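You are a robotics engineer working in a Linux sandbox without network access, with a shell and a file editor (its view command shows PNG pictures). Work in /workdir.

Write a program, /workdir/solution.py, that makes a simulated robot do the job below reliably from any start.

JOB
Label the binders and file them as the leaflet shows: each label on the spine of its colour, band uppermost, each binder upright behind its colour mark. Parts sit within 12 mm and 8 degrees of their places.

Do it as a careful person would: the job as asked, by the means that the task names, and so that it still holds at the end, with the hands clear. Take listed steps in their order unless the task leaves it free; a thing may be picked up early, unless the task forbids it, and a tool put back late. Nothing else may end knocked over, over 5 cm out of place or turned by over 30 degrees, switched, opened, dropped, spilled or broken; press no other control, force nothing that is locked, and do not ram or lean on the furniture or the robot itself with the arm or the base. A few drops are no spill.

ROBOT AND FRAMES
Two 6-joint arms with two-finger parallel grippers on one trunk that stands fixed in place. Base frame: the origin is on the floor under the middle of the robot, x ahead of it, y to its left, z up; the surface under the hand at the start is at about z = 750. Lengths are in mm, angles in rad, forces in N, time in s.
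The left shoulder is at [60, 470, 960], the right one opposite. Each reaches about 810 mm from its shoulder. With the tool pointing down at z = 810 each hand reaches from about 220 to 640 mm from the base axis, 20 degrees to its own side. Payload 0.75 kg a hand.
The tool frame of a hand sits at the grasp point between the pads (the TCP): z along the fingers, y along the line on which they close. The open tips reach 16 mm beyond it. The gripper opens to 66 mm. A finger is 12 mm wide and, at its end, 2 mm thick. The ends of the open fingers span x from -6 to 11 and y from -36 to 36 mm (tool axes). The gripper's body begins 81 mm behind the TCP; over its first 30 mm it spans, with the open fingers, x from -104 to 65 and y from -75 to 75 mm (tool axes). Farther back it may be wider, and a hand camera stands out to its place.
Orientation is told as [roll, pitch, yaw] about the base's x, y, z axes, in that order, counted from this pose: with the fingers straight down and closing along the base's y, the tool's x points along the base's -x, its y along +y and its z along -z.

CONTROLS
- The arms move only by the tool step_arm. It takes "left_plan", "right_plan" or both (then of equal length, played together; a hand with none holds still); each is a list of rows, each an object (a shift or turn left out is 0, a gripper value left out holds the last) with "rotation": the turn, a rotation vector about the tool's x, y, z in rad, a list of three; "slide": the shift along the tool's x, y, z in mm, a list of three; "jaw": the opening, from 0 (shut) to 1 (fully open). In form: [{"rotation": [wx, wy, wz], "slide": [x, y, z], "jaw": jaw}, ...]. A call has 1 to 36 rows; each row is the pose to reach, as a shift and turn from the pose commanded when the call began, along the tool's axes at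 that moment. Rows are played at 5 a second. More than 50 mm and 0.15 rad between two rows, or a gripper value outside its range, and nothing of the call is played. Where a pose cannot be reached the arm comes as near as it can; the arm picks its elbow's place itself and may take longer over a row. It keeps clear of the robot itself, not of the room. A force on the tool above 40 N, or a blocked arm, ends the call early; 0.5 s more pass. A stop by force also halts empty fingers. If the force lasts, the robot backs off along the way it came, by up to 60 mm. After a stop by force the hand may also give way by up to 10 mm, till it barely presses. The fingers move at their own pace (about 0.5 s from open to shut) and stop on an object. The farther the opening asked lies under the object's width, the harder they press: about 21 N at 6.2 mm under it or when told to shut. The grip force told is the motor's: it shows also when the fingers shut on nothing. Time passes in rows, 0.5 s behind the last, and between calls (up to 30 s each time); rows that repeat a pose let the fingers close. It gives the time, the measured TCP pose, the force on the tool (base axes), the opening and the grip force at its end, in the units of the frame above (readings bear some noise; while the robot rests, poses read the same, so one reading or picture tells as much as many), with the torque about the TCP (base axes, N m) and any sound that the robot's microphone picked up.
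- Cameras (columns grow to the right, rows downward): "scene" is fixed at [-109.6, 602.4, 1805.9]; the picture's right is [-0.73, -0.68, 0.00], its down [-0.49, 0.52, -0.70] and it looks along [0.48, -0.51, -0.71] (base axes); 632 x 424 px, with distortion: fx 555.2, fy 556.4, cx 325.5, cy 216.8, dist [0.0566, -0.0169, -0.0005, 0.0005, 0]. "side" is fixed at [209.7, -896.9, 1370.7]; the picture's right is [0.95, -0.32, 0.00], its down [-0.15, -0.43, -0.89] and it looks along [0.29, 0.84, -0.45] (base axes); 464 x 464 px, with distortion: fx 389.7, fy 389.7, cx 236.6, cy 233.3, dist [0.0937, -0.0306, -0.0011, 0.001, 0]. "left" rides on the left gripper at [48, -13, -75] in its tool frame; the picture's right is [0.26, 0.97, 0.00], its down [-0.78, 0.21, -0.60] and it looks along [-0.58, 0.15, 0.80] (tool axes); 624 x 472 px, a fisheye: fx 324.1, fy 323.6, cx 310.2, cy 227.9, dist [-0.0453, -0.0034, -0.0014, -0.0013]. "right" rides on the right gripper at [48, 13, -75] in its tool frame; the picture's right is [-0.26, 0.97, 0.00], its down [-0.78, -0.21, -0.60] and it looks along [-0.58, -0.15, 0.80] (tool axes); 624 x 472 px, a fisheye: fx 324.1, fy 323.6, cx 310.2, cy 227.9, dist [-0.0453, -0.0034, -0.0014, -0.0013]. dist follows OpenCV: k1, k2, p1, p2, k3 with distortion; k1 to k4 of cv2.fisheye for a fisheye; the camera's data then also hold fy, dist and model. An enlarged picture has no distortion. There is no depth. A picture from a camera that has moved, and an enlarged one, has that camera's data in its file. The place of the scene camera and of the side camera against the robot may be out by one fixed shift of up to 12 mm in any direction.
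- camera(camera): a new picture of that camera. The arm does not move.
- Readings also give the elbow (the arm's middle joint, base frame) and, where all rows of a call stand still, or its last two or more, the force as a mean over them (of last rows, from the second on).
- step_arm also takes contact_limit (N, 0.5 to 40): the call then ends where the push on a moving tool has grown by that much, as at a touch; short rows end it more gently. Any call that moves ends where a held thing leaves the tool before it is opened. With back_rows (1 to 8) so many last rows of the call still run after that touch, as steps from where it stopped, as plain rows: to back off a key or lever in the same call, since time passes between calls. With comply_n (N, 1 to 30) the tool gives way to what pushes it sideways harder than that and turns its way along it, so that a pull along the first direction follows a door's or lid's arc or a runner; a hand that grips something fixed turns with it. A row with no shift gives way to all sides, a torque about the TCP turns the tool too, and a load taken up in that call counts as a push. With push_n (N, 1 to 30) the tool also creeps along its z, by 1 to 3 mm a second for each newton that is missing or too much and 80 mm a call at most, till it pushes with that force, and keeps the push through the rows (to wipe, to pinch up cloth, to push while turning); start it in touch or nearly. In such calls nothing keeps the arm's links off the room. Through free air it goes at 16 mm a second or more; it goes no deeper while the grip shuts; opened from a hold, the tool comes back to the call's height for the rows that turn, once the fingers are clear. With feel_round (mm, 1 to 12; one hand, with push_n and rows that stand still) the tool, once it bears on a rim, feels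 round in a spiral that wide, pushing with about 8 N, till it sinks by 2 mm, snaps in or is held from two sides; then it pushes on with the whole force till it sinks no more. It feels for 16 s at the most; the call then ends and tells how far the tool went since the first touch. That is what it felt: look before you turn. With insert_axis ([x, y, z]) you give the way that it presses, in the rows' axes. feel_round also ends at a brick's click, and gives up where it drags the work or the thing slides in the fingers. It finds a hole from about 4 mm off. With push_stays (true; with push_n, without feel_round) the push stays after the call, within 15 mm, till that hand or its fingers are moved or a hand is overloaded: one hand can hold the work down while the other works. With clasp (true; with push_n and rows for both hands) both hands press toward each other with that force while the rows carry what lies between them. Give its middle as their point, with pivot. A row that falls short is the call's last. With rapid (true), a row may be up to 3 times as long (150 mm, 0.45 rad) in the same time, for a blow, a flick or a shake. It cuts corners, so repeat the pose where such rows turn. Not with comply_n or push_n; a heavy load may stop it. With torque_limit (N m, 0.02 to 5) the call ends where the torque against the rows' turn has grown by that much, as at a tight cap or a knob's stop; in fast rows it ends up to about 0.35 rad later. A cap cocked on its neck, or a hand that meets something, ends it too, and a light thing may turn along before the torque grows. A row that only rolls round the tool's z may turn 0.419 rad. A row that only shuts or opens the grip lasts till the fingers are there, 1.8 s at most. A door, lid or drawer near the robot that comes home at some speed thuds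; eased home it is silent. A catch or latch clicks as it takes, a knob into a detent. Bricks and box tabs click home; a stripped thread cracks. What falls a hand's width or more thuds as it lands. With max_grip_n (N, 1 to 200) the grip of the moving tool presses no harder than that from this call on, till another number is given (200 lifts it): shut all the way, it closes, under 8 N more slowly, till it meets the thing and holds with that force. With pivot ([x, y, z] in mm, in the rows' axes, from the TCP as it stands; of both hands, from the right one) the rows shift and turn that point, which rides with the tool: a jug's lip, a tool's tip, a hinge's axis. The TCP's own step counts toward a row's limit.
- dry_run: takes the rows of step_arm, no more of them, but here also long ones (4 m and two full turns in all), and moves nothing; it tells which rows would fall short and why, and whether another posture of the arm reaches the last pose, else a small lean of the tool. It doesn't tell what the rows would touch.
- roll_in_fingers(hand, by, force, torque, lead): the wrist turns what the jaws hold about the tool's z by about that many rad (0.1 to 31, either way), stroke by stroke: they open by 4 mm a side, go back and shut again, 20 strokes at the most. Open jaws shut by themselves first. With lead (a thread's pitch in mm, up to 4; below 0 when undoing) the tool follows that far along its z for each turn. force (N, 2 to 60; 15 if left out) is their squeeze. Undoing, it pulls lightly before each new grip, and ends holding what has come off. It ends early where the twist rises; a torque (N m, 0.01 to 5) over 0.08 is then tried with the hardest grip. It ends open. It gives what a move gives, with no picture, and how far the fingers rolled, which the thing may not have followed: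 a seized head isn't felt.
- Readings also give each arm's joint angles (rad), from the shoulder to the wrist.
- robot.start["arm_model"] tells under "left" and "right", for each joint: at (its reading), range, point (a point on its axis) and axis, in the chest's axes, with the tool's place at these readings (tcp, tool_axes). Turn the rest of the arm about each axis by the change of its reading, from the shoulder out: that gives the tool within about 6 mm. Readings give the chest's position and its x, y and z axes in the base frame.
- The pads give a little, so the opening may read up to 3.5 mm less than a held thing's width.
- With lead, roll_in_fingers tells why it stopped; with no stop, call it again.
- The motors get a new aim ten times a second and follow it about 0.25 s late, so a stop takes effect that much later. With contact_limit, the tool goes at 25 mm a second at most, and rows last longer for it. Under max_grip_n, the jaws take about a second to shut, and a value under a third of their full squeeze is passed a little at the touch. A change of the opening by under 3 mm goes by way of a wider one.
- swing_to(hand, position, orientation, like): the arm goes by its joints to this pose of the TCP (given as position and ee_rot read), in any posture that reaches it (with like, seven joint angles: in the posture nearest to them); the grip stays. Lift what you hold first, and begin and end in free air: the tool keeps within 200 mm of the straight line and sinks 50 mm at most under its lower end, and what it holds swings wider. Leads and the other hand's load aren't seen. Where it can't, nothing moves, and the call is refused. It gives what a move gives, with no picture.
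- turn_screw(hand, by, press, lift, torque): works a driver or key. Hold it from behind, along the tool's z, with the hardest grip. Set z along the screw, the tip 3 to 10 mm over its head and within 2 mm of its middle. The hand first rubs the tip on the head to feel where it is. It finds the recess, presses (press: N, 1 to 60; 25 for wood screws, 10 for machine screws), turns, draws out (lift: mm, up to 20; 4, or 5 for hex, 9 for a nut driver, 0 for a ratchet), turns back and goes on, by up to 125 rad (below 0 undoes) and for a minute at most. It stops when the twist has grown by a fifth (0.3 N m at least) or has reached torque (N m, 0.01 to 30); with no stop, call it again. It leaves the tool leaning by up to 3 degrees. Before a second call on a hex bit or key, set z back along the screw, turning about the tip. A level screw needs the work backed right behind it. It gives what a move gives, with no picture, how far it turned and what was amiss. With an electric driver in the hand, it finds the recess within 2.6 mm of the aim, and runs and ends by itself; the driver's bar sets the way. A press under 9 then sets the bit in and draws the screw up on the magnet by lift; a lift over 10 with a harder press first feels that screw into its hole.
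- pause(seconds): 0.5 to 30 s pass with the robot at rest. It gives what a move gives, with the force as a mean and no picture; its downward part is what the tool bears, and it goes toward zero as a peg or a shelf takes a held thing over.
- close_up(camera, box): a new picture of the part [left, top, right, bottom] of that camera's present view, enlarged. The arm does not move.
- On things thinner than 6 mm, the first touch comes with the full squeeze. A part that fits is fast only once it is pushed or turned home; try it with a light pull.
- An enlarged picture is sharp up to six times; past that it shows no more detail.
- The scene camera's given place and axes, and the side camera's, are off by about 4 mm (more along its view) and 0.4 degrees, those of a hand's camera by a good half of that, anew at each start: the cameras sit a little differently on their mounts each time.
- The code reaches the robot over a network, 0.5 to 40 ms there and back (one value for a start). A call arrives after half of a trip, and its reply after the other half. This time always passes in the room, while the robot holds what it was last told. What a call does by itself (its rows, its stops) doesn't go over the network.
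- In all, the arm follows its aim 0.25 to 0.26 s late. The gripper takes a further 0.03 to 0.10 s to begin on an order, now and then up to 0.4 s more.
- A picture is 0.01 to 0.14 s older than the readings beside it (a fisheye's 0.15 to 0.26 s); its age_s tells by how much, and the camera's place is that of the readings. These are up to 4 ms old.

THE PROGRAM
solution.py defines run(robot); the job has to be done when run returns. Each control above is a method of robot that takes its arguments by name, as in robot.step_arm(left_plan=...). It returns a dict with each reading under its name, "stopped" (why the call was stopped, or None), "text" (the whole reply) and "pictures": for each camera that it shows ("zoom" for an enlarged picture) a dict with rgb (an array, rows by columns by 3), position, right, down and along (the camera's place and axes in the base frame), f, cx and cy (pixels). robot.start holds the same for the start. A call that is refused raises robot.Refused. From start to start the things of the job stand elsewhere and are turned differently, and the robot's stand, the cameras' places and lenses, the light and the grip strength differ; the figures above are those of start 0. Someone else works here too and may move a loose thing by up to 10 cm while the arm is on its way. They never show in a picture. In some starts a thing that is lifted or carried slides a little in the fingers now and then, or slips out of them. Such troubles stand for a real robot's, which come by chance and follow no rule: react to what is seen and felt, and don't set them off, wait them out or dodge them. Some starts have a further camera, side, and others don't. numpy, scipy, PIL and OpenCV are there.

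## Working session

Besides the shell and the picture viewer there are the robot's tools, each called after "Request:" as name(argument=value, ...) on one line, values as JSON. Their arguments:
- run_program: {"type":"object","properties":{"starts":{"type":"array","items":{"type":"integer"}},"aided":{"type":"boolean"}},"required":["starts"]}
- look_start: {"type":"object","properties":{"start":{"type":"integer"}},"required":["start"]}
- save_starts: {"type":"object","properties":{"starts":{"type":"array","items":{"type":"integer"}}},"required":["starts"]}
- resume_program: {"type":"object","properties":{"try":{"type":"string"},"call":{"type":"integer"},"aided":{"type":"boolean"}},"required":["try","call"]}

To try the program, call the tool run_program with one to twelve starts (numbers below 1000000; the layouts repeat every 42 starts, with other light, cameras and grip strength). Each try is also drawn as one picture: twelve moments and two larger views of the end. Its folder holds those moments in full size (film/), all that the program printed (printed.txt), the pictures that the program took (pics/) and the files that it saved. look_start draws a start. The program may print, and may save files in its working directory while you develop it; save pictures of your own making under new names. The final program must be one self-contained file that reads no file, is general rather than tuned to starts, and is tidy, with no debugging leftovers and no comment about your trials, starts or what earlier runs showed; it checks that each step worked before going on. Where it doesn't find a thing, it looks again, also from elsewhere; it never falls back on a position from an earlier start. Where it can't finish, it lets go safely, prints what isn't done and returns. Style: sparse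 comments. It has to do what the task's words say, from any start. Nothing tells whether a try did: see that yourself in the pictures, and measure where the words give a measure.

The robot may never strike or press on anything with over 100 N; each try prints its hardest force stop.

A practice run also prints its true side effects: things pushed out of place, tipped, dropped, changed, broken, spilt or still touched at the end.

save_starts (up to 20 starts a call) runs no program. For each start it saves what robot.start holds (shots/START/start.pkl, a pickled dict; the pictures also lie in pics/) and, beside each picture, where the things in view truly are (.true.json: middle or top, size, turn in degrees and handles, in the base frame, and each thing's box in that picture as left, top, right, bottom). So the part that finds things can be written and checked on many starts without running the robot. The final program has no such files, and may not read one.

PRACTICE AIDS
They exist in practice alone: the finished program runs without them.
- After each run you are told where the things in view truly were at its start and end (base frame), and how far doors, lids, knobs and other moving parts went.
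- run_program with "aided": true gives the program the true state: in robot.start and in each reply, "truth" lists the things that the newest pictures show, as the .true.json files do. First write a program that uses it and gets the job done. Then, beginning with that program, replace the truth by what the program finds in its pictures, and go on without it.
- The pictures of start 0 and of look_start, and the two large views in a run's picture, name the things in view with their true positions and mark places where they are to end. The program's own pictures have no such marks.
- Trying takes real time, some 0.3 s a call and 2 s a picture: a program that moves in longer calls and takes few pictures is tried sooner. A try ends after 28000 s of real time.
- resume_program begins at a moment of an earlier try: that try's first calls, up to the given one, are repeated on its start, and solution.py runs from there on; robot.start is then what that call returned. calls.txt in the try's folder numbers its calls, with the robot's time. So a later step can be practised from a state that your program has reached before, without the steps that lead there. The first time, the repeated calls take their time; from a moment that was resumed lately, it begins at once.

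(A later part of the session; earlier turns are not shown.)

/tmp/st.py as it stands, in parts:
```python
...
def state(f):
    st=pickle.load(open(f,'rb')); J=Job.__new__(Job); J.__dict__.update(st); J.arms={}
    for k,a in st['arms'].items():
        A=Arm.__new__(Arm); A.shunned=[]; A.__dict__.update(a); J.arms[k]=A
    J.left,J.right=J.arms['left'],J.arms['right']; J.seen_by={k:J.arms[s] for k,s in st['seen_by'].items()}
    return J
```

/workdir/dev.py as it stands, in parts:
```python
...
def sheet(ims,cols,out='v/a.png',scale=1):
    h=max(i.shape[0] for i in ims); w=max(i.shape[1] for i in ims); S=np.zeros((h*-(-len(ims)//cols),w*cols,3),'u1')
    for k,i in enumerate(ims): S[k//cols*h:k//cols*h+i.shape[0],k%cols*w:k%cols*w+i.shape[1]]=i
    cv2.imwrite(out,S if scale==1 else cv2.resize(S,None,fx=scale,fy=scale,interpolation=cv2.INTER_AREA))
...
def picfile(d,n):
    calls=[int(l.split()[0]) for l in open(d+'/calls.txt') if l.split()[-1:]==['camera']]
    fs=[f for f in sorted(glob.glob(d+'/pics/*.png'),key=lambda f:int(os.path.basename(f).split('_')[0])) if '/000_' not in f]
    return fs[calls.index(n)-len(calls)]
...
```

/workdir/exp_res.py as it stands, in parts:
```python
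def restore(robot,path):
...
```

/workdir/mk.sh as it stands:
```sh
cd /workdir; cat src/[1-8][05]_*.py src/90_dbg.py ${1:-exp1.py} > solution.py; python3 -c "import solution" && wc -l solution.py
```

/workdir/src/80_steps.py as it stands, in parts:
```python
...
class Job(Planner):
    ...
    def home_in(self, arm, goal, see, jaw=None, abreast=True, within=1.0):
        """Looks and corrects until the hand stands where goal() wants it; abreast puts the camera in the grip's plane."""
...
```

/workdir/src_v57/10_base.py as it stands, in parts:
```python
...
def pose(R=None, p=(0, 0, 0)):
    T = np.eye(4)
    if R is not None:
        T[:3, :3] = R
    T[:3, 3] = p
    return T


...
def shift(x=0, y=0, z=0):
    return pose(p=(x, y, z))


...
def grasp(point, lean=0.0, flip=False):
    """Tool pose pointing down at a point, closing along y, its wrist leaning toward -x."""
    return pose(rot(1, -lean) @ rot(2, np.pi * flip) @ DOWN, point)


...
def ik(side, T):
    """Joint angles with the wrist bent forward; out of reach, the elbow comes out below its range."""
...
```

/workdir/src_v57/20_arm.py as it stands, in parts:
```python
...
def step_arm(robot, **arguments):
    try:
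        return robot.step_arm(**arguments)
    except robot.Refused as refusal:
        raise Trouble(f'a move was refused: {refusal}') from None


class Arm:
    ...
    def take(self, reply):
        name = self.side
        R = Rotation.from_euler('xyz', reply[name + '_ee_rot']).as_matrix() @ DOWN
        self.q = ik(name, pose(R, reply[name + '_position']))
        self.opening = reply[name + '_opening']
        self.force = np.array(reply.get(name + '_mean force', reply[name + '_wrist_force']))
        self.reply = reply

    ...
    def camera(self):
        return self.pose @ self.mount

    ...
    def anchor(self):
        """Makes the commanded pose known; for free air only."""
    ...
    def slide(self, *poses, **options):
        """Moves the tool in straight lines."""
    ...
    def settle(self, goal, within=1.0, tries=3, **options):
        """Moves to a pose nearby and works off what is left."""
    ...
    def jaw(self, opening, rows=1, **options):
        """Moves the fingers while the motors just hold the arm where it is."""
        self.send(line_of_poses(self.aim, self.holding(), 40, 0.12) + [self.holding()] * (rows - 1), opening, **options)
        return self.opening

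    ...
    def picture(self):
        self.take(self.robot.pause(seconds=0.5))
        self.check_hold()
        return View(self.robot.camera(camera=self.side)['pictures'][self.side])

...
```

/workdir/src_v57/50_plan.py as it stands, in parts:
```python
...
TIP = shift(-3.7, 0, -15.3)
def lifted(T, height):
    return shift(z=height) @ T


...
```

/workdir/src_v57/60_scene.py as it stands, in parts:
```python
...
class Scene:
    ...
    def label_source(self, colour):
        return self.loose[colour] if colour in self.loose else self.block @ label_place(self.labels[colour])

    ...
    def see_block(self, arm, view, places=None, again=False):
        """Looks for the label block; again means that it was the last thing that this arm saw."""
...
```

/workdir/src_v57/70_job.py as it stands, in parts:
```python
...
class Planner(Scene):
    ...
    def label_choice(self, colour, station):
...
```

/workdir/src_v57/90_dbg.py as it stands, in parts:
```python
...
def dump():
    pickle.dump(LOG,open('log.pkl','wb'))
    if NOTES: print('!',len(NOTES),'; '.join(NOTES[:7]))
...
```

View /workdir/runs/060_start81/film.png

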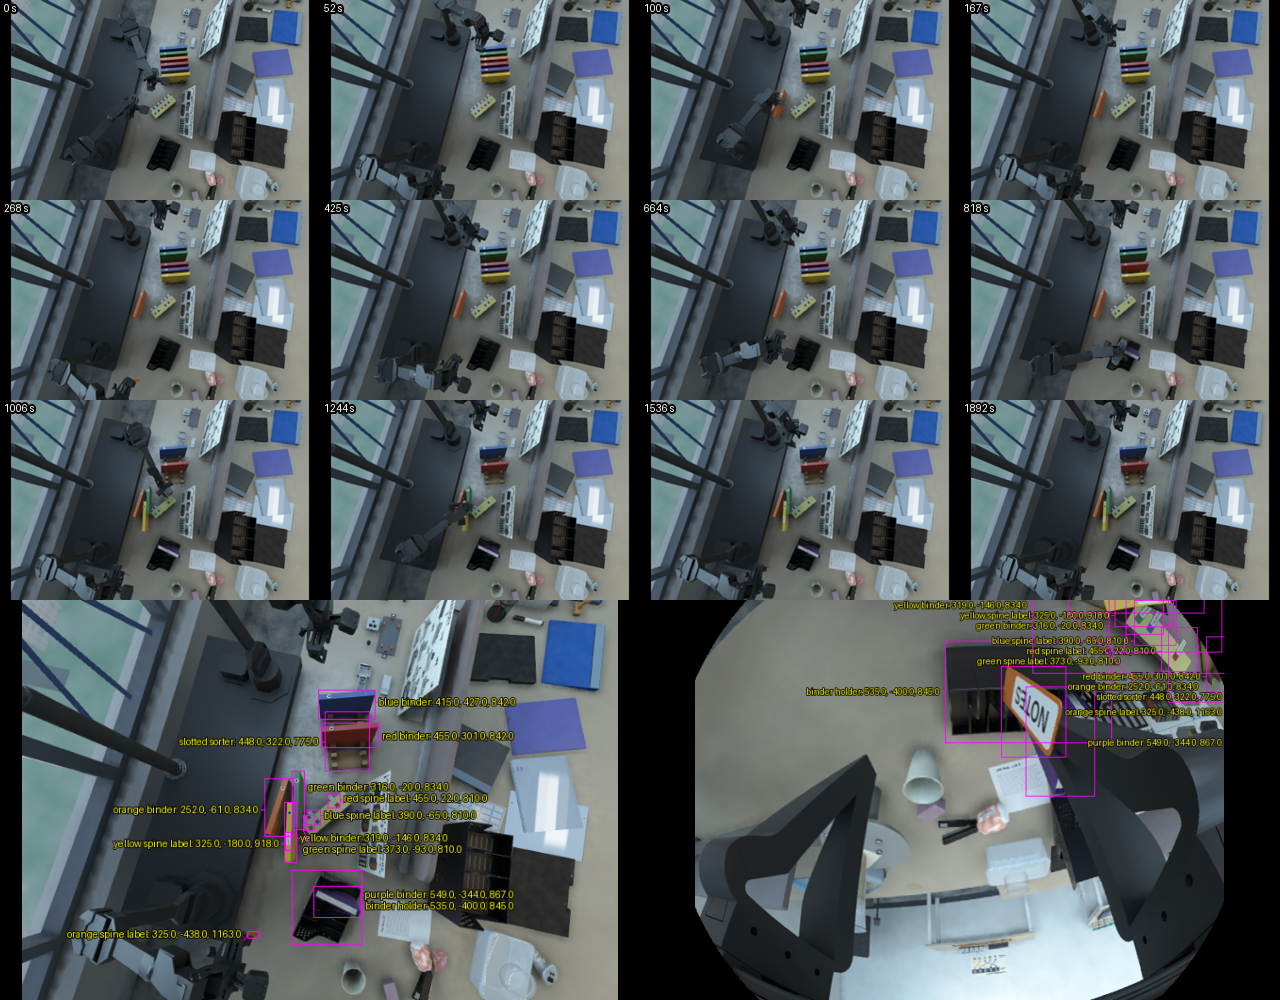

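```bash
cd /workdir; sed -n 55,80p runs/060_start81/calls.txt | cut -c1-200; ls runs/060_start81/pics | head -40 | tr '\n' ' '; grep -n -A45 '===== orange' runs/060_start81/dbg.txt | head -40 | cut -c1-200; sed -n 1,60p dev.py
```

```text
55 79.4 s camera
56 83.2 s step_arm
57 87.1 s step_arm
58 88.1 s pause
59 88.1 s camera
60 89.4 s step_arm
61 90.1 s step_arm
62 90.8 s step_arm
63 92.2 s step_arm
64 92.9 s step_arm
65 93.6 s step_arm
66 94.5 s step_arm
67 96.4 s step_arm
68 99.0 s step_arm
69 100.0 s pause
70 100.0 s camera
71 102.0 s step_arm
72 102.7 s step_arm
73 104.0 s step_arm
74 105.0 s step_arm
75 106.3 s step_arm
76 107.2 s step_arm
77 108.3 s pause
78 108.3 s camera
79 110.9 s step_arm
80 111.9 s pause
000_left.json 000_left.png 000_right.json 000_right.png 000_scene.json 000_scene.png 000_side.json 000_side.png 006_left.json 006_left.png 011_right.json 011_right.png 014_right.json 014_right.png 018_right.json 018_right.png 021_right.json 021_right.png 025_right.json 025_right.png 029_right.json 029_right.png 032_right.json 032_right.png 037_left.json 037_left.png 041_left.json 041_left.png 045_left.json 045_left.png 049_left.json 049_left.png 067_left.json 067_left.png 072_right.json 072_right.png 086_right.json 086_right.png 095_right.json 095_right.png 23:===== orange 
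24-station 0.6850745296562522 [250. -60.] -95.0 
25-binder orange 4 93 0.95 0 24 0 | err [0.1 0.5] -1.0 #40
26-  home 1.8 0.2 
27-at binder l 61.6 [440.9 342.6 920.2] e [ 0.8 -0.6  1.5] 0.1 F [0.5 0.2 3. ] o 36.0 0.1   
28-down l 74.5 [250.5 -59.3 912.6] e [ 0.5 -0.   0.7] 0.5 F [ 1.4 -3.1  6.3] o 21.6 26.0   
29-binder orange 4 106 0.91 1 20 0 | err [-3.1  1. ] -1.0 #55
30-   true ('orange spine label', [412.0, -36.0, 810.0], -127.0, 0) ('orange binder', [253.0, -61.0, 834.0], 176.0, 90) 
31-block 10 243 0.84 1 | err [-0.5  2. ] 0.9 #59
32-  home 2.4 1.4 
33-at label r 93.6 [395.2 -25.2 816.3] e [-0.5 -1.9 -5.3] 0.5 F [ 8.  12.3 -3.2] o 30.0 0.1   
34-held label 31 1.0 [ 1.9 -1.6 -0.4] [ 0.2 -1.5 -0.1] #70 
35-binder orange 10 41 1.0 0 10 0 | err [-1.   0.9] 0.2 #70
36-  home 4.1 2.3 
37-over spine r 104.0 [250.6 -79.1 941.6] e [-0.3 -0.6  0.9] 0.2 F [1.  0.6 3.1] o 16.8 7.5   
38-binder orange 4 92 1.0 0 36 0 | err [-0.8  0.8] 0.3 #78
39-label orange 7 0.12 [-5.9  1.3] -1.0  #78
40-binder orange 4 96 0.96 0 36 0 | err [-0.8  1. ] 0.3 #81
41-label orange 26 0.46 [-6.2 -3. ] -0.0  #81
42-binder orange 4 235 0.95 30 126 0 | err [-1.7 -0.8] 0.3 #84
43-label orange 29 0.52 [-7.8 -2. ] -0.3  #84
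44-!!!!! the orange label does not show on its spine step>press_label>check_label call 84 
45-   at l 83.2 [ 331.9  429.8 1170.5]  F [ 5.1 -1.6  3.8] o 44.2 0.1   
46-   at r 117.5 [ 223.7 -263.8 1007.1]  F [4.1 1.6 1.3] o 65.8 0.0   
47-loose orange 21 16 0.33 [366.6 -43.7 810.3] | err [119.6 163.3] 41.8 #87
48-loose orange 21 9 0.17 [ 224.7 -106.3  750. ] | err [-22.3 100.7] 43.4 #87
49-loose orange 21 17 0.55 [399.6  -7.1 810.3] | err [125.6  20.9] -39.3 #90
50-loose orange 21 3 0.05 [318.1  45.5 750. ] | err [44.1 73.5] -60.1 #90
51-loose orange 21 3 0.08 [ 291.  -171.8  750. ] | err [173.  -52.8] -145.0 #93
52-loose orange 21 24 1.0 [375.1 -55.4 810.3] | err [ 44.1 379.6] -125.1 #97
53-loose orange 21 0 0.0 [267.8  48.3 750. ] | err [-63.2 483.3] -16.1 #97
54-loose orange 21 56 1.0 [355.1 -82.8 810.3] | err [ 24.1 352.2] -128.2 #100
55-loose orange 21 3 0.06 [ 339.6 -180.1  750. ] | err [  8.6 254.9] -70.3 #100
56-loose orange 21 23 0.49 [ 246.3 -196.9  750. ] | err [-84.7 238.1] -180.0 #103
57-loose orange 21 0 0.0 [389.7  -2.2 810.3] | err [ 58.7 432.8] 103.4 #107
58-loose orange 21 0 0.0 [385.8  51.1 750. ] | err [ 54.8 486.1] 102.9 #107
59-loose orange 21 16 0.35 [413.8   0.2 810.3] | err [ 82.8 435.2] -101.8 #110
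60-loose orange 21 0 0.0 [389.3  30.2 750. ] | err [ 58.3 465.2] -166.2 #110
61-loose orange 21 0 0.0 [ 393.4 -141.3  810.3] | err [ 62.4 293.7] -90.0 #113
62-loose orange 21 0 0.0 [412.8  66.1 750. ] | err [ 81.8 501.1] 142.9 #113
import json,glob,os,sys
for _f in sorted(glob.glob('/workdir/src/[1-9][05]_*.py')): exec(compile(open(_f).read(),_f,'exec'))
def project0(p,P):
    d=np.atleast_2d(P)-p['position']; x,y,z=d@p['right'],d@p['down'],d@p['along']
    if p.get('model')=='fisheye':
        r=np.hypot(x,y)+1e-9; t=np.arctan2(r,z); k=p['dist']; g=t*(1+k[0]*t**2+k[1]*t**4+k[2]*t**6+k[3]*t**8)/r; u,v=x*g,y*g
    else:
        u,v=x/z,y/z
        if 'dist' in p:
            k=p['dist']; r2=u*u+v*v; g=1+k[0]*r2+k[1]*r2**2+k[4]*r2**3
            u,v=u*g+2*k[2]*u*v+k[3]*(r2+2*u*u),v*g+k[2]*(r2+2*v*v)+2*k[3]*u*v
    return np.c_[p['f']*u+p['cx'],p.get('fy',p['f'])*v+p['cy']]
def load(f):
    f=f[:-4] if f.endswith('.png') else f
    p=json.load(open(f+'.json'))
    p={k:(np.array(v) if isinstance(v,list) else v) for k,v in p.items()}
    p['rgb']=cv2.imread(f+'.png')[...,::-1].copy(); return p
def rectify(p,T,xr,yr,s,grid=10,gamma=1):
    A,B=np.meshgrid(np.arange(xr[0],xr[1],1/s),np.arange(yr[1],yr[0],-1/s))
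    P=np.c_[A.ravel(),B.ravel(),0*A.ravel()]@T[:3,:3].T+T[:3,3]
    u=project0(p,P).astype('f4').reshape(*A.shape,2)
    im=cv2.remap(p['rgb'],u[...,0],u[...,1],cv2.INTER_CUBIC)[...,::-1]
    im=(255*(im/255.)**gamma).astype('u1').copy()
    if grid:
      for x in range(int(np.ceil(xr[0]/grid)*grid),xr[1],grid):
        c=int(round((x-xr[0])*s)); im[::6,c]=(255,255,0); cv2.putText(im,str(x),(c+1,im.shape[0]-4),0,.33,(255,255,255),1)
      for y in range(int(np.ceil(yr[0]/grid)*grid),yr[1],grid):
        c=min(int(round((yr[1]-y)*s)),im.shape[0]-1); im[c,::6]=(255,255,0); cv2.putText(im,str(y),(1,c-1),0,.33,(255,255,255),1)
    return im
def truths(s):
    T={}
    for f in glob.glob(f'/workdir/shots/{s}/pics/*.true.json'):
        for t in json.load(open(f))['things']: T[t['name']]=t
    return T
def sheet(ims,cols,out='v/a.png',scale=1):
    h=max(i.shape[0] for i in ims); w=max(i.shape[1] for i in ims); S=np.zeros((h*-(-len(ims)//cols),w*cols,3),'u1')
    for k,i in enumerate(ims): S[k//cols*h:k//cols*h+i.shape[0],k%cols*w:k%cols*w+i.shape[1]]=i
    cv2.imwrite(out,S if scale==1 else cv2.resize(S,None,fx=scale,fy=scale,interpolation=cv2.INTER_AREA))
def overlay(v,T,E,f=None,s=1,gamma=.7,im=None):
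    if im is None: im=cv2.resize((255*(v.lens['rgb'][...,::-1]/255.)**gamma).astype('u1'),None,fx=s,fy=s,interpolation=cv2.INTER_CUBIC)
    for k,u in enumerate(v.project(apply(T,E[:,:3]))):
        if f is None or f.shown[k]: cv2.circle(im,tuple(((u+.5)*s).astype(int)),1 if s>1 else 0,(0,255,0) if f is None or f.agree[k] else (255,0,255),-1 if s>1 else 2)
    return im
def logview(d,e):
    p=dict(e['pic']); p['rgb']=cv2.imread(picfile(d,e['n']))[...,::-1].copy()
    v=View(p); v.cover_fingers(e['mount'],e['opening']); return v
def trueplace(t,n):
    if 'holder' in n: return flat(*t['centre'][:2],750,np.radians(t['yaw']))
    return flat(*t['centre'][:2],BLOCK_TOP if 'block' in n else t['foot_top_z'][1],np.radians(t['yaw']+90))

def picfile(d,n):
    calls=[int(l.split()[0]) for l in open(d+'/calls.txt') if l.split()[-1:]==['camera']]
    fs=[f for f in sorted(glob.glob(d+'/pics/*.png'),key=lambda f:int(os.path.basename(f).split('_')[0])) if '/000_' not in f]
    return fs[calls.index(n)-len(calls)]
def fitview(d,e,s=1):
    v=logview(d,e)
    class F: shown=e['shown']; agree=e['agree']
    x=e['x'] if len(e['x'])==15 else np.zeros(15)
    T=shift(*(e['error']+x[:9])[6:])@fk(e['side'],e['q']+(e['error']+x[:9])[:6])
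    im=overlay(v,inv(T@e['mount'])@e['place'],e['edges'],F,s)
```

```bash
cd /workdir; python3 - <<'E'
from dev import *
d='runs/060_start81'
ims=[(255*(cv2.imread(picfile(d,n))/255.)**.7).astype('u1') for n in (59,70,78,81)]
sheet(ims,2)
E
grep -h "at label" runs/05[5-9]*/dbg.txt runs/060*/dbg.txt | awk '{print}' | sed 's/.*e \[/[/' | python3 -c "
import sys,re,numpy as np
A=np.array([[float(x) for x in re.findall(r'-?\d+\.?\d*',l)[:7]] for l in sys.stdin])
print(len(A)); print(np.percentile(A,[0,2,10,50,90,98,100],axis=0).round(1))
print(A[np.argsort(A[:,2])[:8]])
"; grep -n "def show" -A8 src/90_dbg.py
```

```text
142
[[ -1.9  -1.9  -5.3   0.1 -11.2 -12.2  -4.8]
 [ -1.4  -1.3  -2.4   0.1  -9.6 -11.4  -3.3]
 [ -0.8  -0.8  -1.6   0.1  -7.7  -6.7  -2.2]
 [ -0.   -0.1   0.    0.2  -0.4  -0.2   0.8]
 [  0.8   0.6   1.    0.4   6.1   7.6   2.5]
 [  1.5   1.4   1.9   0.5   8.4  10.5   3.2]
 [  1.8   1.7   3.2   0.6   8.8  12.3   3.9]]
[[-0.5 -1.9 -5.3  0.5  8.  12.3 -3.2]
 [-1.9 -0.8 -4.2  0.6 -0.5 -0.3 -3.9]
 [-0.8  0.2 -2.6  0.2  8.4 -5.6 -2.1]
 [-0.9  0.3 -2.4  0.4  8.2 -5.4 -2. ]
 [-0.3 -0.3 -2.4  0.1  8.4 -9.3 -3. ]
 [-0.8  0.2 -2.4  0.4  6.2 -7.2  0.2]
 [-1.1 -0.9 -2.3  0.5  0.2 -1.2 -1.8]
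 [-1.4  0.  -2.2  0.3  4.8  5.  -0.1]]
4:def show(A,tag='',goal=None):
5-    r,h=A.reply,A.side
6-    extra=[l for l in r['text'].split('\n') if not l.startswith(('t:','left_','right_','chest','left joints','right joints','stopped'))]
7-    e='' if goal is None else f"e {A.pose[:3,3]-goal[:3,3]} {np.degrees(apart(A.pose,goal)[1]):.1f}"
8-    DBG(tag,h[0],r['t'],A.pose[:3,3],e,'F',A.force,'o',A.opening,r[h+'_finger_force'],(r['stopped'] or '')[:90],extra or '')
9-OUT=open('dbg.txt','w') if __name__!='__main__' and 'workdir' not in __import__('os').getcwd()[-8:] else None; LOG=[]; TRUE={}; VERBOSE=True
10-def DBG(*a,view=None,fit=None,arm=None,name=None):
11-    extra=''
12-    if view is not None:
```

View /workdir/v/a.png

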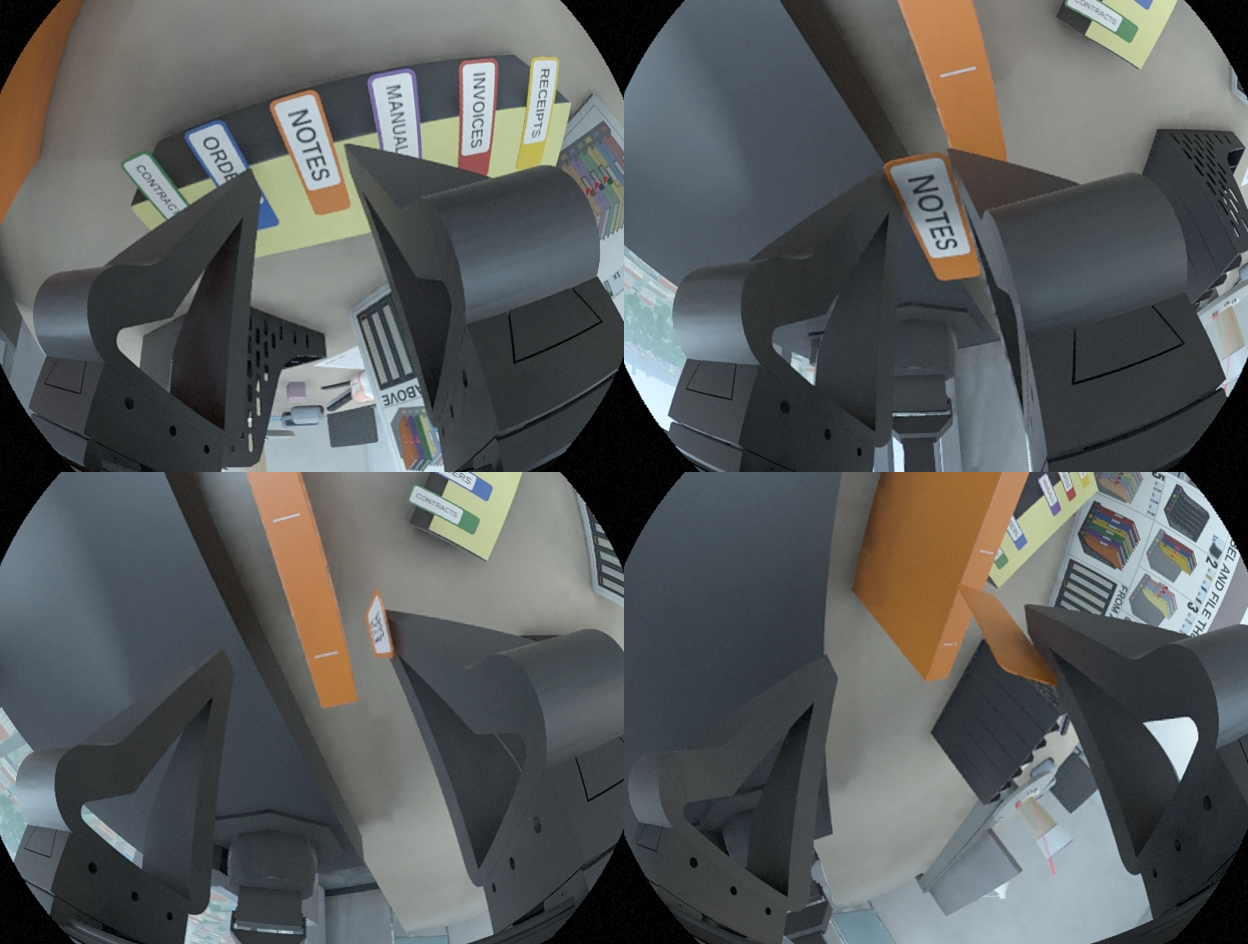

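```bash
cd /workdir; cat > solution.py <<'E'
import numpy as np, cv2
def run(robot):
    ims=[]
    def look(tag):
        r=robot.pause(seconds=0.5)
        p=robot.camera(camera='right')
        t=[x for x in p.get('truth',[]) if x['name']=='orange spine label'] if isinstance(p.get('truth'),list) else p.get('truth')
        print(tag,r['right_position'],r['right_opening'],r['right_finger_force'],[(x['centre'],x['yaw'],x['tilt'],x['foot_top_z']) for x in t])
        ims.append(p['pictures']['right']['rgb'][100:340,200:440])
    look('before')
    for j in (20,24,30,45):
        robot.step_arm(right_plan=[{'jaw':j/66}]*2); look(j)
    im=np.hstack(ims)[...,::-1]; cv2.imwrite('strip.png',(255*(im/255.)**.6).astype('u1'))
E
```

```text
(no output)
```

Request:
resume_program(try="060_start81", call=73, aided=true)

```text
start 81: the program ran to its end; ended at 113 s after 14 calls; force stops 0; side effects: lb label orange is still touched; picture: runs/061_start81/film.png
truly, at the start (base frame, mm): binder holder middle [535.0, -400.0, 845.0], turned 78.0 degrees; red binder middle [455.0, 301.0, 842.0], turned -72.0 degrees; red spine label middle [455.0, 22.0, 810.0], turned -127.0 degrees; blue binder middle [415.0, 427.0, 842.0], turned -72.0 degrees; blue spine label middle [390.0, -65.0, 810.0], turned -127.0 degrees; yellow binder middle [481.0, 218.0, 842.0], turned -72.0 degrees; yellow spine label middle [477.0, 50.0, 810.0], turned -127.0 degrees; green binder middle [428.0, 385.0, 842.0], turned -72.0 degrees; green spine label middle [369.0, -93.0, 810.0], turned -127.0 degrees; purple binder middle [468.0, 259.0, 842.0], turned -72.0 degrees; purple spine label middle [434.0, -7.0, 810.0], turned -127.0 degrees; orange binder middle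 [441.0, 343.0, 842.0], turned -72.0 degrees; orange spine label middle [412.0, -36.0, 810.0], turned -127.0 degrees; label block middle [443.0, -37.0, 780.0], turned -127.0 degrees; slotted sorter middle [448.0, 322.0, 775.0], turned -72.0 degrees; leaflet middle [643.0, -45.0, 889.0], turned -82.0 degrees
truly, at the end (base frame, mm): binder holder middle [535.0, -400.0, 845.0], turned 78.0 degrees; red binder middle [455.0, 301.0, 842.0], turned -72.0 degrees; red spine label middle [455.0, 22.0, 810.0], turned -127.0 degrees; blue binder middle [415.0, 427.0, 842.0], turned -72.0 degrees; blue spine label middle [390.0, -65.0, 810.0], turned -127.0 degrees; yellow binder middle [481.0, 218.0, 842.0], turned -72.0 degrees; yellow spine label middle [477.0, 50.0, 810.0], turned -127.0 degrees; green binder middle [428.0, 385.0, 842.0], turned -72.0 degrees; green spine label middle [369.0, -93.0, 810.0], turned -127.0 degrees; purple binder middle [468.0, 259.0, 842.0], turned -72.0 degrees; purple spine label middle [434.0, -7.0, 810.0], turned -127.0 degrees; orange binder middle [253.0, -61.0, 834.0], turned 176.0 degrees; orange spine label middle [266.0, -99.0, 926.0], turned 171.0 degrees; label block middle [443.0, -37.0, 780.0], turned -127.0 degrees; leaflet middle [643.0, -45.0, 889.0], turned -82.0 degrees; slotted sorter middle [448.0, 322.0, 775.0], turned -72.0 degrees
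before [249.9, -80.6, 942.3] 16.8 7.1 [([250.0, -98.0, 935.0], 175.0, 4, [933.0, 937.0])]
20 [249.6, -80.5, 941.4] 19.7 0.2 [([255.0, -98.0, 927.0], 170.0, 68, [918.0, 935.0])]
24 [249.4, -80.6, 941.0] 23.8 0.0 [([256.0, -98.0, 926.0], 171.0, 67, [918.0, 935.0])]
30 [249.2, -80.5, 940.8] 29.8 0.1 [([259.0, -98.0, 926.0], 171.0, 64, [918.0, 934.0])]
45 [249.0, -80.6, 940.5] 44.6 0.1 [([266.0, -99.0, 926.0], 171.0, 61, [918.0, 934.0])]
```

View /workdir/runs/061_start81/strip.png

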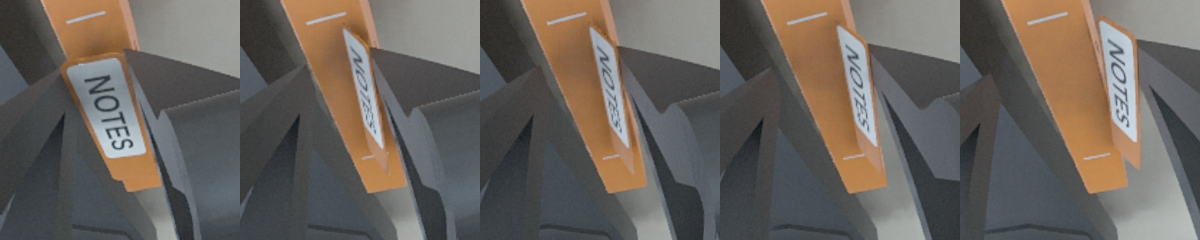

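```bash
cd /workdir; cat res.sh; cat exp_res.py; cat exp1.py; ls runs/060_start81/*.pkl | head -8 | tr '\n' ' '; sed -n 9,55p src/90_dbg.py
```

```text
# res.sh "run_dir/state.pkl ..." [stop]
cat > exp2.py <<E
$(cat /workdir/exp_res.py)
class Done(Exception): pass
def run(robot):
    def off(f):
        st=pickle.load(open('/workdir/runs/'+f,'rb'))
        return sum(norm(fk(s,a['q'])[:3,3]-robot.start[s+'_position']) for s,a in st['arms'].items())
    f='/workdir/runs/'+min('$1'.split(),key=off); d=f.rsplit('/',1)[0]+'/'; S=restore(robot,f)
    order=COLOURS[::S.near_side]; c=[c for c in order if c not in S.filed][0]
    S.places_on_block.update(S.labels); S.places_on_block.setdefault(c,(set(range(6))-set(S.labels.values()) or {0}).pop())
    if f.endswith('dropped.pkl'):
        e=[e for e in pickle.load(open(d+'log.pkl','rb')) if e['tag'][0]=='around'][0]; c=e['tag'][1]
        S.last_seen[c+' label'*(c in S.binders)]=e['place']
    def stop(*a): raise Done
    for name in '$2'.split(): setattr(S,name,stop)
    step=S.step
    def stepping(*a):
        snapshot(S,f'step{S.robot.n}.pkl'); DBG('-- step',S.robot.n); step(*a)
    S.step=stepping
    try:
        if hasattr(S,'trouble'):
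            kind,d=S.trouble; t=Exception.__new__(globals()[kind]); t.__dict__.update(d); del S.trouble
            if 'arm' in d: t.arm=S.arms[d['arm']]
            S.attempt(S.recover,t)
        S.finish(c,[k for k in order if k!=c and k not in S.filed]); print('filed',S.filed)
    except Done: print('reached',S.robot.n)
    except Exception as e:
        import traceback; print(traceback.format_exc()[-900:])
    finally: dump()
E
bash /workdir/mk.sh exp2.py
def restore(robot,path):
    st=pickle.load(open(path,'rb')); J=Job(Spy(robot)); J.robot.n=st['n']
    J.robot.start=dict(robot.start,pictures=pickle.load(open('/workdir/shots/0/start.pkl','rb'))['pictures'])
    for A in st['arms'].values(): A['waiting']=False
    for k,v in st.items():
        if k=='arms':
            for side,d in v.items(): J.arms[side].__dict__.update(d)
        elif k=='seen_by': J.seen_by={a:J.arms[b] for a,b in v.items()}
        elif k!='n': setattr(J,k,v)
    return J
def run(robot):
    S=Job(Spy(robot))
    try:
        S.work(); print('filed',len(S.filed),*S.left_undone())
    finally: dump()
runs/060_start81/log.pkl runs/060_start81/state1012.pkl runs/060_start81/state1064.pkl runs/060_start81/state1117.pkl runs/060_start81/state1169.pkl runs/060_start81/state1187.pkl runs/060_start81/state1196.pkl runs/060_start81/state1205.pkl OUT=open('dbg.txt','w') if __name__!='__main__' and 'workdir' not in __import__('os').getcwd()[-8:] else None; LOG=[]; TRUE={}; VERBOSE=True
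def DBG(*a,view=None,fit=None,arm=None,name=None):
    extra=''
    if view is not None:
        LOG.append(dict(tag=a,pic={k:v for k,v in view.lens.items() if k!='rgb'},n=getattr(view,'n',None),side=arm.side,q=arm.q,error=arm.error.copy(),doubt=arm.doubt.copy(),opening=arm.opening,mount=arm.mount,load=arm.load,place=fit.place,x=fit.x,edges=fit.edges.astype('f4'),shown=fit.shown,agree=fit.agree,true=dict(TRUE),name=name))
        t=TRUE.get(name)
        if t: extra=f"| err {fit.place[:2,3]-t['centre'][:2]} {np.degrees(wrap(yaw_of(fit.place)-np.radians(t['yaw']+(0 if 'holder' in name else 90)))):.1f}"
        extra+=f" #{view.n}"
    print(*a,extra,file=OUT,flush=True)
class Spy:
    def __init__(s,robot): s.r=robot; s.start=robot.start; s.Refused=robot.Refused; s.n=0; s.drop=None; TRUE.update(truth(robot.start))
    def __getattr__(s,k):
        def call(**kw):
            s.n+=1
            if k=='step_arm' and s.drop and s.drop(kw):
                side=[p for p in kw if p.endswith('_plan')][0]; rows=kw[side]; cut=int(s.at*(len(rows)-1)); s.drop=None
                rows=[dict(r) for r in rows[:cut+2]]
                for r in rows[cut:]: r['jaw']=0.55
                s.r.step_arm(**{side:rows}); s.n+=1
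                r=s.r.step_arm(**{side:[{'jaw':0}]*3}); r['stopped']='the held thing left the tool'; DBG('DROPPED',s.n); return r
            r=getattr(s.r,k)(**kw)
            if k=='camera':
                TRUE.update(truth(r))
                for p in r['pictures'].values(): p['n']=s.n
            return r
        return call
View.n=property(lambda v:v.lens.get('n'))
def tell(*names):
    DBG('   true',*[(n,TRUE[n]['centre'],TRUE[n]['yaw'],TRUE[n]['tilt']) for n in names if n in TRUE])
NOTES=[]
def dump():
    pickle.dump(LOG,open('log.pkl','wb'))
    if NOTES: print('!',len(NOTES),'; '.join(NOTES[:7]))
def snapshot(S,name):
    import copy
    st={k:v for k,v in S.__dict__.items() if k not in('robot','arms','left','right','seen_by','last_move') and not callable(v)}
    st['arms']={k:{a:b for a,b in A.__dict__.items() if a not in('robot','reply')} for k,A in S.arms.items()}
    st['seen_by']={k:A.side for k,A in S.seen_by.items()}; st['n']=S.robot.n
    pickle.dump(st,open(name,'wb'))
def note(S,e):
    import traceback
    where='>'.join(f.name for f in traceback.extract_tb(e.__traceback__)[1:])
    DBG('!!!!!',e,where,'call',S.robot.n); NOTES.append(f'{S.robot.n} {str(e)[4:40]}')
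    if not isinstance(e,Trouble): DBG(traceback.format_exc()); NOTES.append('BUG '+repr(e))
    for A in S.arms.values(): show(A,'   at')
    S.trouble=(type(e).__name__,{k:(v.side if k=='arm' else v) for k,v in e.__dict__.items()})
    snapshot(S,f'state{S.robot.n}.pkl'); del S.trouble
```

```bash
cd /workdir; cat > exp2.py <<E
$(cat exp_res.py)
def run(robot):
    S=restore(robot,'/workdir/runs/060_start81/state84.pkl'); S.labels=dict(S.places_on_block); S.laid={}
    for A in S.arms.values(): A.take(robot.start); A.anchor()
    arm=S.right; S.seen_by.pop('block',None)
    try:
      for colour,dz,dy in (('orange',-5.3,0),('purple',-5.3,1.9),('blue',-7,-1.9),('red',-4,0),('green',-9,0),('yellow',0,-3)):
        G=grasp((-19,0,-4.5),0.26)@TIP
        def grip(h): return lifted(S.label_source(colour)@shift(y=dy)@G,h)
        S.home_in(arm,lambda:grip(30),lambda v:S.see_block(arm,v),30,False,2)
        arm.settle(grip(dz),0.8,step=10); e=arm.pose[:3,3]-grip(0)[:3,3]
        arm.jaw(0,max_grip_n=8); o=arm.opening; P=arm.pose
        arm.slide(lifted(arm.pose,45),step=8)
        arm.slide(lifted(P,20),step=10)
        arm.jaw(30,2); arm.slide(lifted(P,45),step=10); arm.picture()
        t=TRUE[colour+' spine label']; print(colour,e.round(1),o,t['centre'],t['tilt'])
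        del S.labels[colour]
        if t['centre'][2]>825: break
    finally: dump()
E
bash mk.sh exp2.py
```

```text
2580 solution.py
```

Request:
resume_program(try="060_start81", call=56, aided=true)

```text
start 81: the program crashed; ended at 108 s after 23 calls; force stops 0; side effects: lb label purple is still touched; picture: runs/062_start81/film.png
truly, at the start (base frame, mm): binder holder middle [535.0, -400.0, 845.0], turned 78.0 degrees; red binder middle [455.0, 301.0, 842.0], turned -72.0 degrees; red spine label middle [455.0, 22.0, 810.0], turned -127.0 degrees; blue binder middle [415.0, 427.0, 842.0], turned -72.0 degrees; blue spine label middle [390.0, -65.0, 810.0], turned -127.0 degrees; yellow binder middle [481.0, 218.0, 842.0], turned -72.0 degrees; yellow spine label middle [477.0, 50.0, 810.0], turned -127.0 degrees; green binder middle [428.0, 385.0, 842.0], turned -72.0 degrees; green spine label middle [369.0, -93.0, 810.0], turned -127.0 degrees; purple binder middle [468.0, 259.0, 842.0], turned -72.0 degrees; purple spine label middle [434.0, -7.0, 810.0], turned -127.0 degrees; orange binder middle [441.0, 343.0, 842.0], turned -72.0 degrees; orange spine label middle [412.0, -36.0, 810.0], turned -127.0 degrees; label block middle [443.0, -37.0, 780.0], turned -127.0 degrees; slotted sorter middle [448.0, 322.0, 775.0], turned -72.0 degrees; leaflet middle [643.0, -45.0, 889.0], turned -82.0 degrees
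truly, at the end (base frame, mm): binder holder middle [535.0, -400.0, 845.0], turned 78.0 degrees; red binder middle [455.0, 301.0, 842.0], turned -72.0 degrees; red spine label middle [455.0, 22.0, 810.0], turned -127.0 degrees; blue binder middle [415.0, 427.0, 842.0], turned -72.0 degrees; blue spine label middle [390.0, -65.0, 810.0], turned -127.0 degrees; yellow binder middle [481.0, 218.0, 842.0], turned -72.0 degrees; yellow spine label middle [477.0, 50.0, 810.0], turned -127.0 degrees; green binder middle [428.0, 385.0, 842.0], turned -72.0 degrees; green spine label middle [369.0, -93.0, 810.0], turned -127.0 degrees; purple binder middle [468.0, 259.0, 842.0], turned -72.0 degrees; purple spine label middle [435.0, -6.0, 810.0], turned -127.0 degrees; orange binder middle [253.0, -61.0, 834.0], turned 176.0 degrees; orange spine label middle [413.0, -35.0, 810.0], turned -128.0 degrees; label block middle [443.0, -37.0, 780.0], turned -127.0 degrees; leaflet middle [643.0, -45.0, 889.0], turned -82.0 degrees; slotted sorter middle [448.0, 322.0, 775.0], turned -72.0 degrees
orange [ 0.6  1.3 -3.5] 17.8 [413.0, -35.0, 810.0] 0
Traceback (most recent call last):
  File "solution.py", line 2574, in run
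    arm.slide(lifted(arm.pose,45),step=8)
    ~~~~~~~~~^^^^^^^^^^^^^^^^^^^^^^^^^^^^
  File "solution.py", line 302, in slide
    raise Trouble(f'the {self.side} arm does not reach there')
<run_path>.Trouble: the right arm does not reach there
```

```bash
cd /workdir; cat /tmp/st.py; python3 - <<'E'
exec(open('/tmp/st.py').read())
S=state('runs/060_start81/state84.pkl'); S.labels=dict(S.places_on_block)
np.set_printoptions(precision=2,suppress=True)
for c in ('orange','purple'):
    r,cost,arm,G=S.label_choice(c,S.binders['orange']); print(c,r,cost,arm.side,np.degrees(np.arccos(-G[2,2])))
    print(arm.ik(S.label_source(c)@G), S.right.ik(S.label_source(c)@grasp((-19,0,-4.5),0.26)@TIP))
E
grep -c . runs/062_start81/dbg.txt; cat runs/062_start81/dbg.txt | cut -c1-150
```

```text
import sys,os,time; os.chdir('/workdir')
exec(open('dev.py').read())
def state(f):
    st=pickle.load(open(f,'rb')); J=Job.__new__(Job); J.__dict__.update(st); J.arms={}
    for k,a in st['arms'].items():
        A=Arm.__new__(Arm); A.shunned=[]; A.__dict__.update(a); J.arms[k]=A
    J.left,J.right=J.arms['left'],J.arms['right']; J.seen_by={k:J.arms[s] for k,s in st['seen_by'].items()}
    return J
orange 0.8230168842334264 0.011460183660255174 right 14.999999999999996
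[ 1.    0.9   0.96 -0.23  1.31  1.68] [ 1.    0.9   0.96 -0.23  1.31  1.68]
purple 0.039999999999999716 0.011460183660255174 right 14.999999999999996
[ 1.    1.12  0.52 -0.22  1.53  1.62] [ 0.99  1.12  0.52 -0.22  1.53  1.62]
4
block 10 252 0.89 0 | err [-0.2  1.8] 0.7 #89
  home 4.7 0.7 
block 4 221 0.91 0 | err [0.2 0.9] 0.7 #103
  home 1.2 0.3 
```

```bash
cd /workdir; cat > exp2.py <<E
$(cat exp_res.py)
def run(robot):
    S=restore(robot,'/workdir/runs/060_start81/state84.pkl'); S.labels=dict(S.places_on_block); S.laid={}
    for A in S.arms.values(): A.take(robot.start); A.anchor()
    S.seen_by.pop('block',None)
    try:
      for colour,dz,dy in (('green',-5.3,0),('blue',-6,1.9),('orange',-6,-1.9),('purple',-9,0),('red',-7,0),('yellow',-5,-3)):
        _,_,arm,G=S.label_choice(colour,S.binders['orange'])
        def grip(h): return lifted(S.label_source(colour)@shift(y=dy)@G,h)
        S.home_in(arm,lambda:grip(30),lambda v:S.see_block(arm,v),30,False,2)
        arm.settle(grip(dz),0.8,step=10); e=arm.pose[:3,3]-grip(0)[:3,3]
        arm.jaw(0,max_grip_n=8); o=arm.opening; P=arm.pose
        arm.slide(lifted(arm.pose,35),step=8)
        arm.slide(lifted(P,17),step=10)
        arm.jaw(30,2); arm.slide(lifted(P,45),step=10); arm.picture()
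        t=TRUE[colour+' spine label']; print(colour,arm.side,e.round(1),o,t['centre'],t['tilt'])
        del S.labels[colour]
        if t['centre'][2]>825: break
    finally: dump()
E
bash mk.sh exp2.py
```

```text
2580 solution.py
```

Request:
resume_program(try="060_start81", call=56, aided=true)

```text
start 81: the program ran to its end; ended at 102 s after 17 calls; force stops 0; side effects: lb label green is still touched; picture: runs/063_start81/film.png
truly, at the start (base frame, mm): binder holder middle [535.0, -400.0, 845.0], turned 78.0 degrees; red binder middle [455.0, 301.0, 842.0], turned -72.0 degrees; red spine label middle [455.0, 22.0, 810.0], turned -127.0 degrees; blue binder middle [415.0, 427.0, 842.0], turned -72.0 degrees; blue spine label middle [390.0, -65.0, 810.0], turned -127.0 degrees; yellow binder middle [481.0, 218.0, 842.0], turned -72.0 degrees; yellow spine label middle [477.0, 50.0, 810.0], turned -127.0 degrees; green binder middle [428.0, 385.0, 842.0], turned -72.0 degrees; green spine label middle [369.0, -93.0, 810.0], turned -127.0 degrees; purple binder middle [468.0, 259.0, 842.0], turned -72.0 degrees; purple spine label middle [434.0, -7.0, 810.0], turned -127.0 degrees; orange binder middle [441.0, 343.0, 842.0], turned -72.0 degrees; orange spine label middle [412.0, -36.0, 810.0], turned -127.0 degrees; label block middle [443.0, -37.0, 780.0], turned -127.0 degrees; slotted sorter middle [448.0, 322.0, 775.0], turned -72.0 degrees; leaflet middle [643.0, -45.0, 889.0], turned -82.0 degrees
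truly, at the end (base frame, mm): binder holder middle [535.0, -400.0, 845.0], turned 78.0 degrees; red binder middle [455.0, 301.0, 842.0], turned -72.0 degrees; red spine label middle [455.0, 22.0, 810.0], turned -127.0 degrees; blue binder middle [415.0, 427.0, 842.0], turned -72.0 degrees; blue spine label middle [390.0, -65.0, 810.0], turned -127.0 degrees; yellow binder middle [481.0, 218.0, 842.0], turned -72.0 degrees; yellow spine label middle [477.0, 50.0, 810.0], turned -127.0 degrees; green binder middle [428.0, 385.0, 842.0], turned -72.0 degrees; green spine label middle [371.0, -78.0, 837.0], turned 144.0 degrees; purple binder middle [468.0, 259.0, 842.0], turned -72.0 degrees; purple spine label middle [434.0, -7.0, 810.0], turned -127.0 degrees; orange binder middle [253.0, -61.0, 834.0], turned 176.0 degrees; orange spine label middle [412.0, -36.0, 810.0], turned -127.0 degrees; label block middle [443.0, -37.0, 780.0], turned -127.0 degrees; leaflet middle [643.0, -45.0, 889.0], turned -82.0 degrees; slotted sorter middle [448.0, 322.0, 775.0], turned -72.0 degrees
green right [ 0.1 -0.1 -5.9] 16.1 [371.0, -78.0, 837.0] 89
```

```bash
cd /workdir; python3 - <<'E'
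import glob,re,numpy as np
R=[]
for f in sorted(glob.glob('runs/0[45][0-9]_*/dbg.txt')+glob.glob('runs/060_*/dbg.txt')):
    L=open(f).read().split('\n')
    for k,l in enumerate(L):
        if l.startswith('at label'):
            n=lambda s:[float(x) for x in re.findall(r'-?\d+\.?\d*',s)]
            e=n(l.split(' e ')[1]); h=[x for x in L[k+1:k+3] if x.startswith('held label')]; o=[x for x in L[k+1:k+14] if x.startswith('over spine')]
            if h and o:
                hv=n(h[0]); ov=n(o[0].split(' o ')[1]); pos=n(l.split(' e ')[0])[1:]
                R.append((e[2],e[0],e[1],hv[2],hv[3],hv[4],hv[6],ov[0],ov[1],pos[2],l.split()[2]=='r',int(f[5:8]),int(re.findall(r'start(\d+)',f)[0]) if 'start' in f else -1))
R=np.array(R); np.set_printoptions(precision=1,suppress=True,linewidth=150)
print(len(R)); print('ez ex ey  hx hy hz pitch open force tcpz right run start')
print(np.percentile(R,[0,2,10,50,90,98,100],axis=0))
print(R[np.argsort(R[:,7])[:12]]); print(R[np.argsort(R[:,0]-R[:,5])[:8]]); print(R[np.argsort(R[:,0]-R[:,5])[-5:]])
E
```

```text
206
ez ex ey  hx hy hz pitch open force tcpz right run start
[[ -6.   -1.9  -1.9  -1.9  -2.1  -3.   -4.7  14.9   4.9 767.3   0.   51.   29. ]
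 [ -3.   -1.5  -1.5  -0.5  -1.3  -2.5  -3.3  17.3   5.4 817.2   0.   51.   42. ]
 [ -1.6  -0.8  -0.8   0.5  -0.7  -1.9  -2.5  17.4   6.  819.5   0.   51.   50. ]
 [  0.   -0.1   0.    1.5  -0.   -0.5  -1.2  17.6   6.9 821.3   1.   56.   64. ]
 [  1.1   0.7   0.7   3.8   0.6   0.4   1.4  17.8   8.1 822.5   1.   59.5  77.5]
 [  2.1   1.5   1.5   4.9   1.3   1.    2.3  17.8   9.  823.4   1.   60.   80. ]
 [  3.2   2.    1.9   6.1   1.7   2.9   4.   17.9   9.3 824.7   1.   60.   81. ]]
[[ -2.3  -1.1  -0.9  -1.9  -2.1   2.9   2.1  14.9   5.8 819.2   1.   55.   54. ]
 [ -1.1  -0.5   0.1   0.5  -1.8   2.1  -1.4  15.5   7.4 820.1   1.   55.   54. ]
 [ -6.   -1.6  -1.9   2.6   0.2  -2.3  -3.1  16.    7.  815.5   1.   54.   70. ]
 [ -5.3  -0.5  -1.9   1.9  -1.6  -0.4  -1.5  16.8   7.5 816.3   1.   60.   81. ]
 [  0.5  -0.1  -0.1   3.    0.3  -1.3  -3.4  17.3   7.3 821.8   0.   56.   59. ]
 [ -0.1  -0.6  -0.2   4.8  -0.4  -1.7  -2.3  17.3   6.7 821.3   1.   56.   59. ]
 [  0.7   1.3  -1.1   1.8  -0.4   0.1  -1.1  17.3   8.3 822.1   0.   56.   59. ]
 [  2.8   2.    1.9  -0.5   1.7   0.9  -2.5  17.3   8.4 767.3   1.   53.   29. ]
 [ -0.9  -0.8   1.5   2.4  -0.4  -0.8  -2.   17.3   8.  820.7   1.   56.   59. ]
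 [ -0.4   0.    0.7   4.9   0.   -0.9  -3.3  17.4   6.1 819.8   0.   54.   54. ]
 [ -0.4  -0.7   0.1   0.9  -0.2  -0.4  -1.3  17.4   6.6 821.2   1.   51.   42. ]
 [ -0.2  -0.9  -1.3   1.2  -0.5  -0.4  -1.1  17.4   6.9 821.2   0.   54.   54. ]]
[[ -2.3  -1.1  -0.9  -1.9  -2.1   2.9   2.1  14.9   5.8 819.2   1.   55.   54. ]
 [ -5.3  -0.5  -1.9   1.9  -1.6  -0.4  -1.5  16.8   7.5 816.3   1.   60.   81. ]
 [ -4.6  -1.5   0.9   2.   -0.1   0.2  -0.7  17.5   6.7 816.8   0.   51.   48. ]
 [ -4.2  -1.9  -0.8   2.2  -0.2   0.3  -2.1  17.5   7.3 817.2   1.   55.   56. ]
 [ -6.   -1.6  -1.9   2.6   0.2  -2.3  -3.1  16.    7.  815.5   1.   54.   70. ]
 [ -3.   -0.6   1.    1.6   0.5   0.6  -3.2  17.7   6.  818.5   1.   54.   51. ]
 [ -2.4  -0.3  -0.3   2.3   0.1   0.8  -1.2  17.5   6.9 819.1   0.   59.   75. ]
 [ -1.1  -0.5   0.1   0.5  -1.8   2.1  -1.4  15.5   7.4 820.1   1.   55.   54. ]]
[[  0.5  -0.8   1.7   2.6  -0.6  -2.9  -0.8  17.6   7.5 822.1   1.   56.   61. ]
 [  1.1  -0.1   0.1   3.6  -0.7  -2.4   0.3  17.8   8.6 822.4   1.   55.   56. ]
 [  0.9   0.1   0.    3.7   0.6  -2.7   0.3  17.8   6.2 821.8   0.   55.   57. ]
 [  3.2   1.6   1.4   1.3   1.7  -1.3  -0.2  17.8   8.  824.7   1.   59.   75. ]
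 [  2.7   1.3  -1.3   4.1   0.4  -2.   -2.   17.7   5.8 823.6   0.   59.   72. ]]
```

```bash
cd /workdir; cat > exp2.py <<E
$(cat exp_res.py)
def run(robot):
    S=restore(robot,'/workdir/runs/060_start81/state84.pkl'); S.labels=dict(S.places_on_block); S.laid={}
    for A in S.arms.values(): A.take(robot.start); A.anchor()
    S.seen_by.pop('block',None)
    try:
      for colour,dz,dy in (('green',-5.3,0),('blue',-6,1.9),('orange',-6,-1.9),('purple',-9,0),('red',-7,0),('yellow',-5,-3)):
        _,_,arm,G=S.label_choice(colour,S.binders['orange'])
        def grip(h): return lifted(S.label_source(colour)@shift(y=dy)@G,h)
        S.home_in(arm,lambda:grip(30),lambda v:S.see_block(arm,v),30,False,2)
        t0=TRUE[colour+' spine label']
        arm.settle(grip(dz),0.8,step=10); e=arm.pose[:3,3]-grip(0)[:3,3]
        arm.jaw(0,max_grip_n=8); o=arm.opening; P=arm.pose
        arm.jaw(30,2); arm.slide(lifted(P,35),step=10); arm.picture()
        t=TRUE[colour+' spine label']; print(colour,arm.side,e.round(1),o,t0['centre'],t0['yaw'],t['centre'],t['yaw'],t['tilt'])
        del S.labels[colour]
        if t['centre'][2]>825: break
    finally: dump()
E
bash mk.sh exp2.py
```

```text
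2579 solution.py
```

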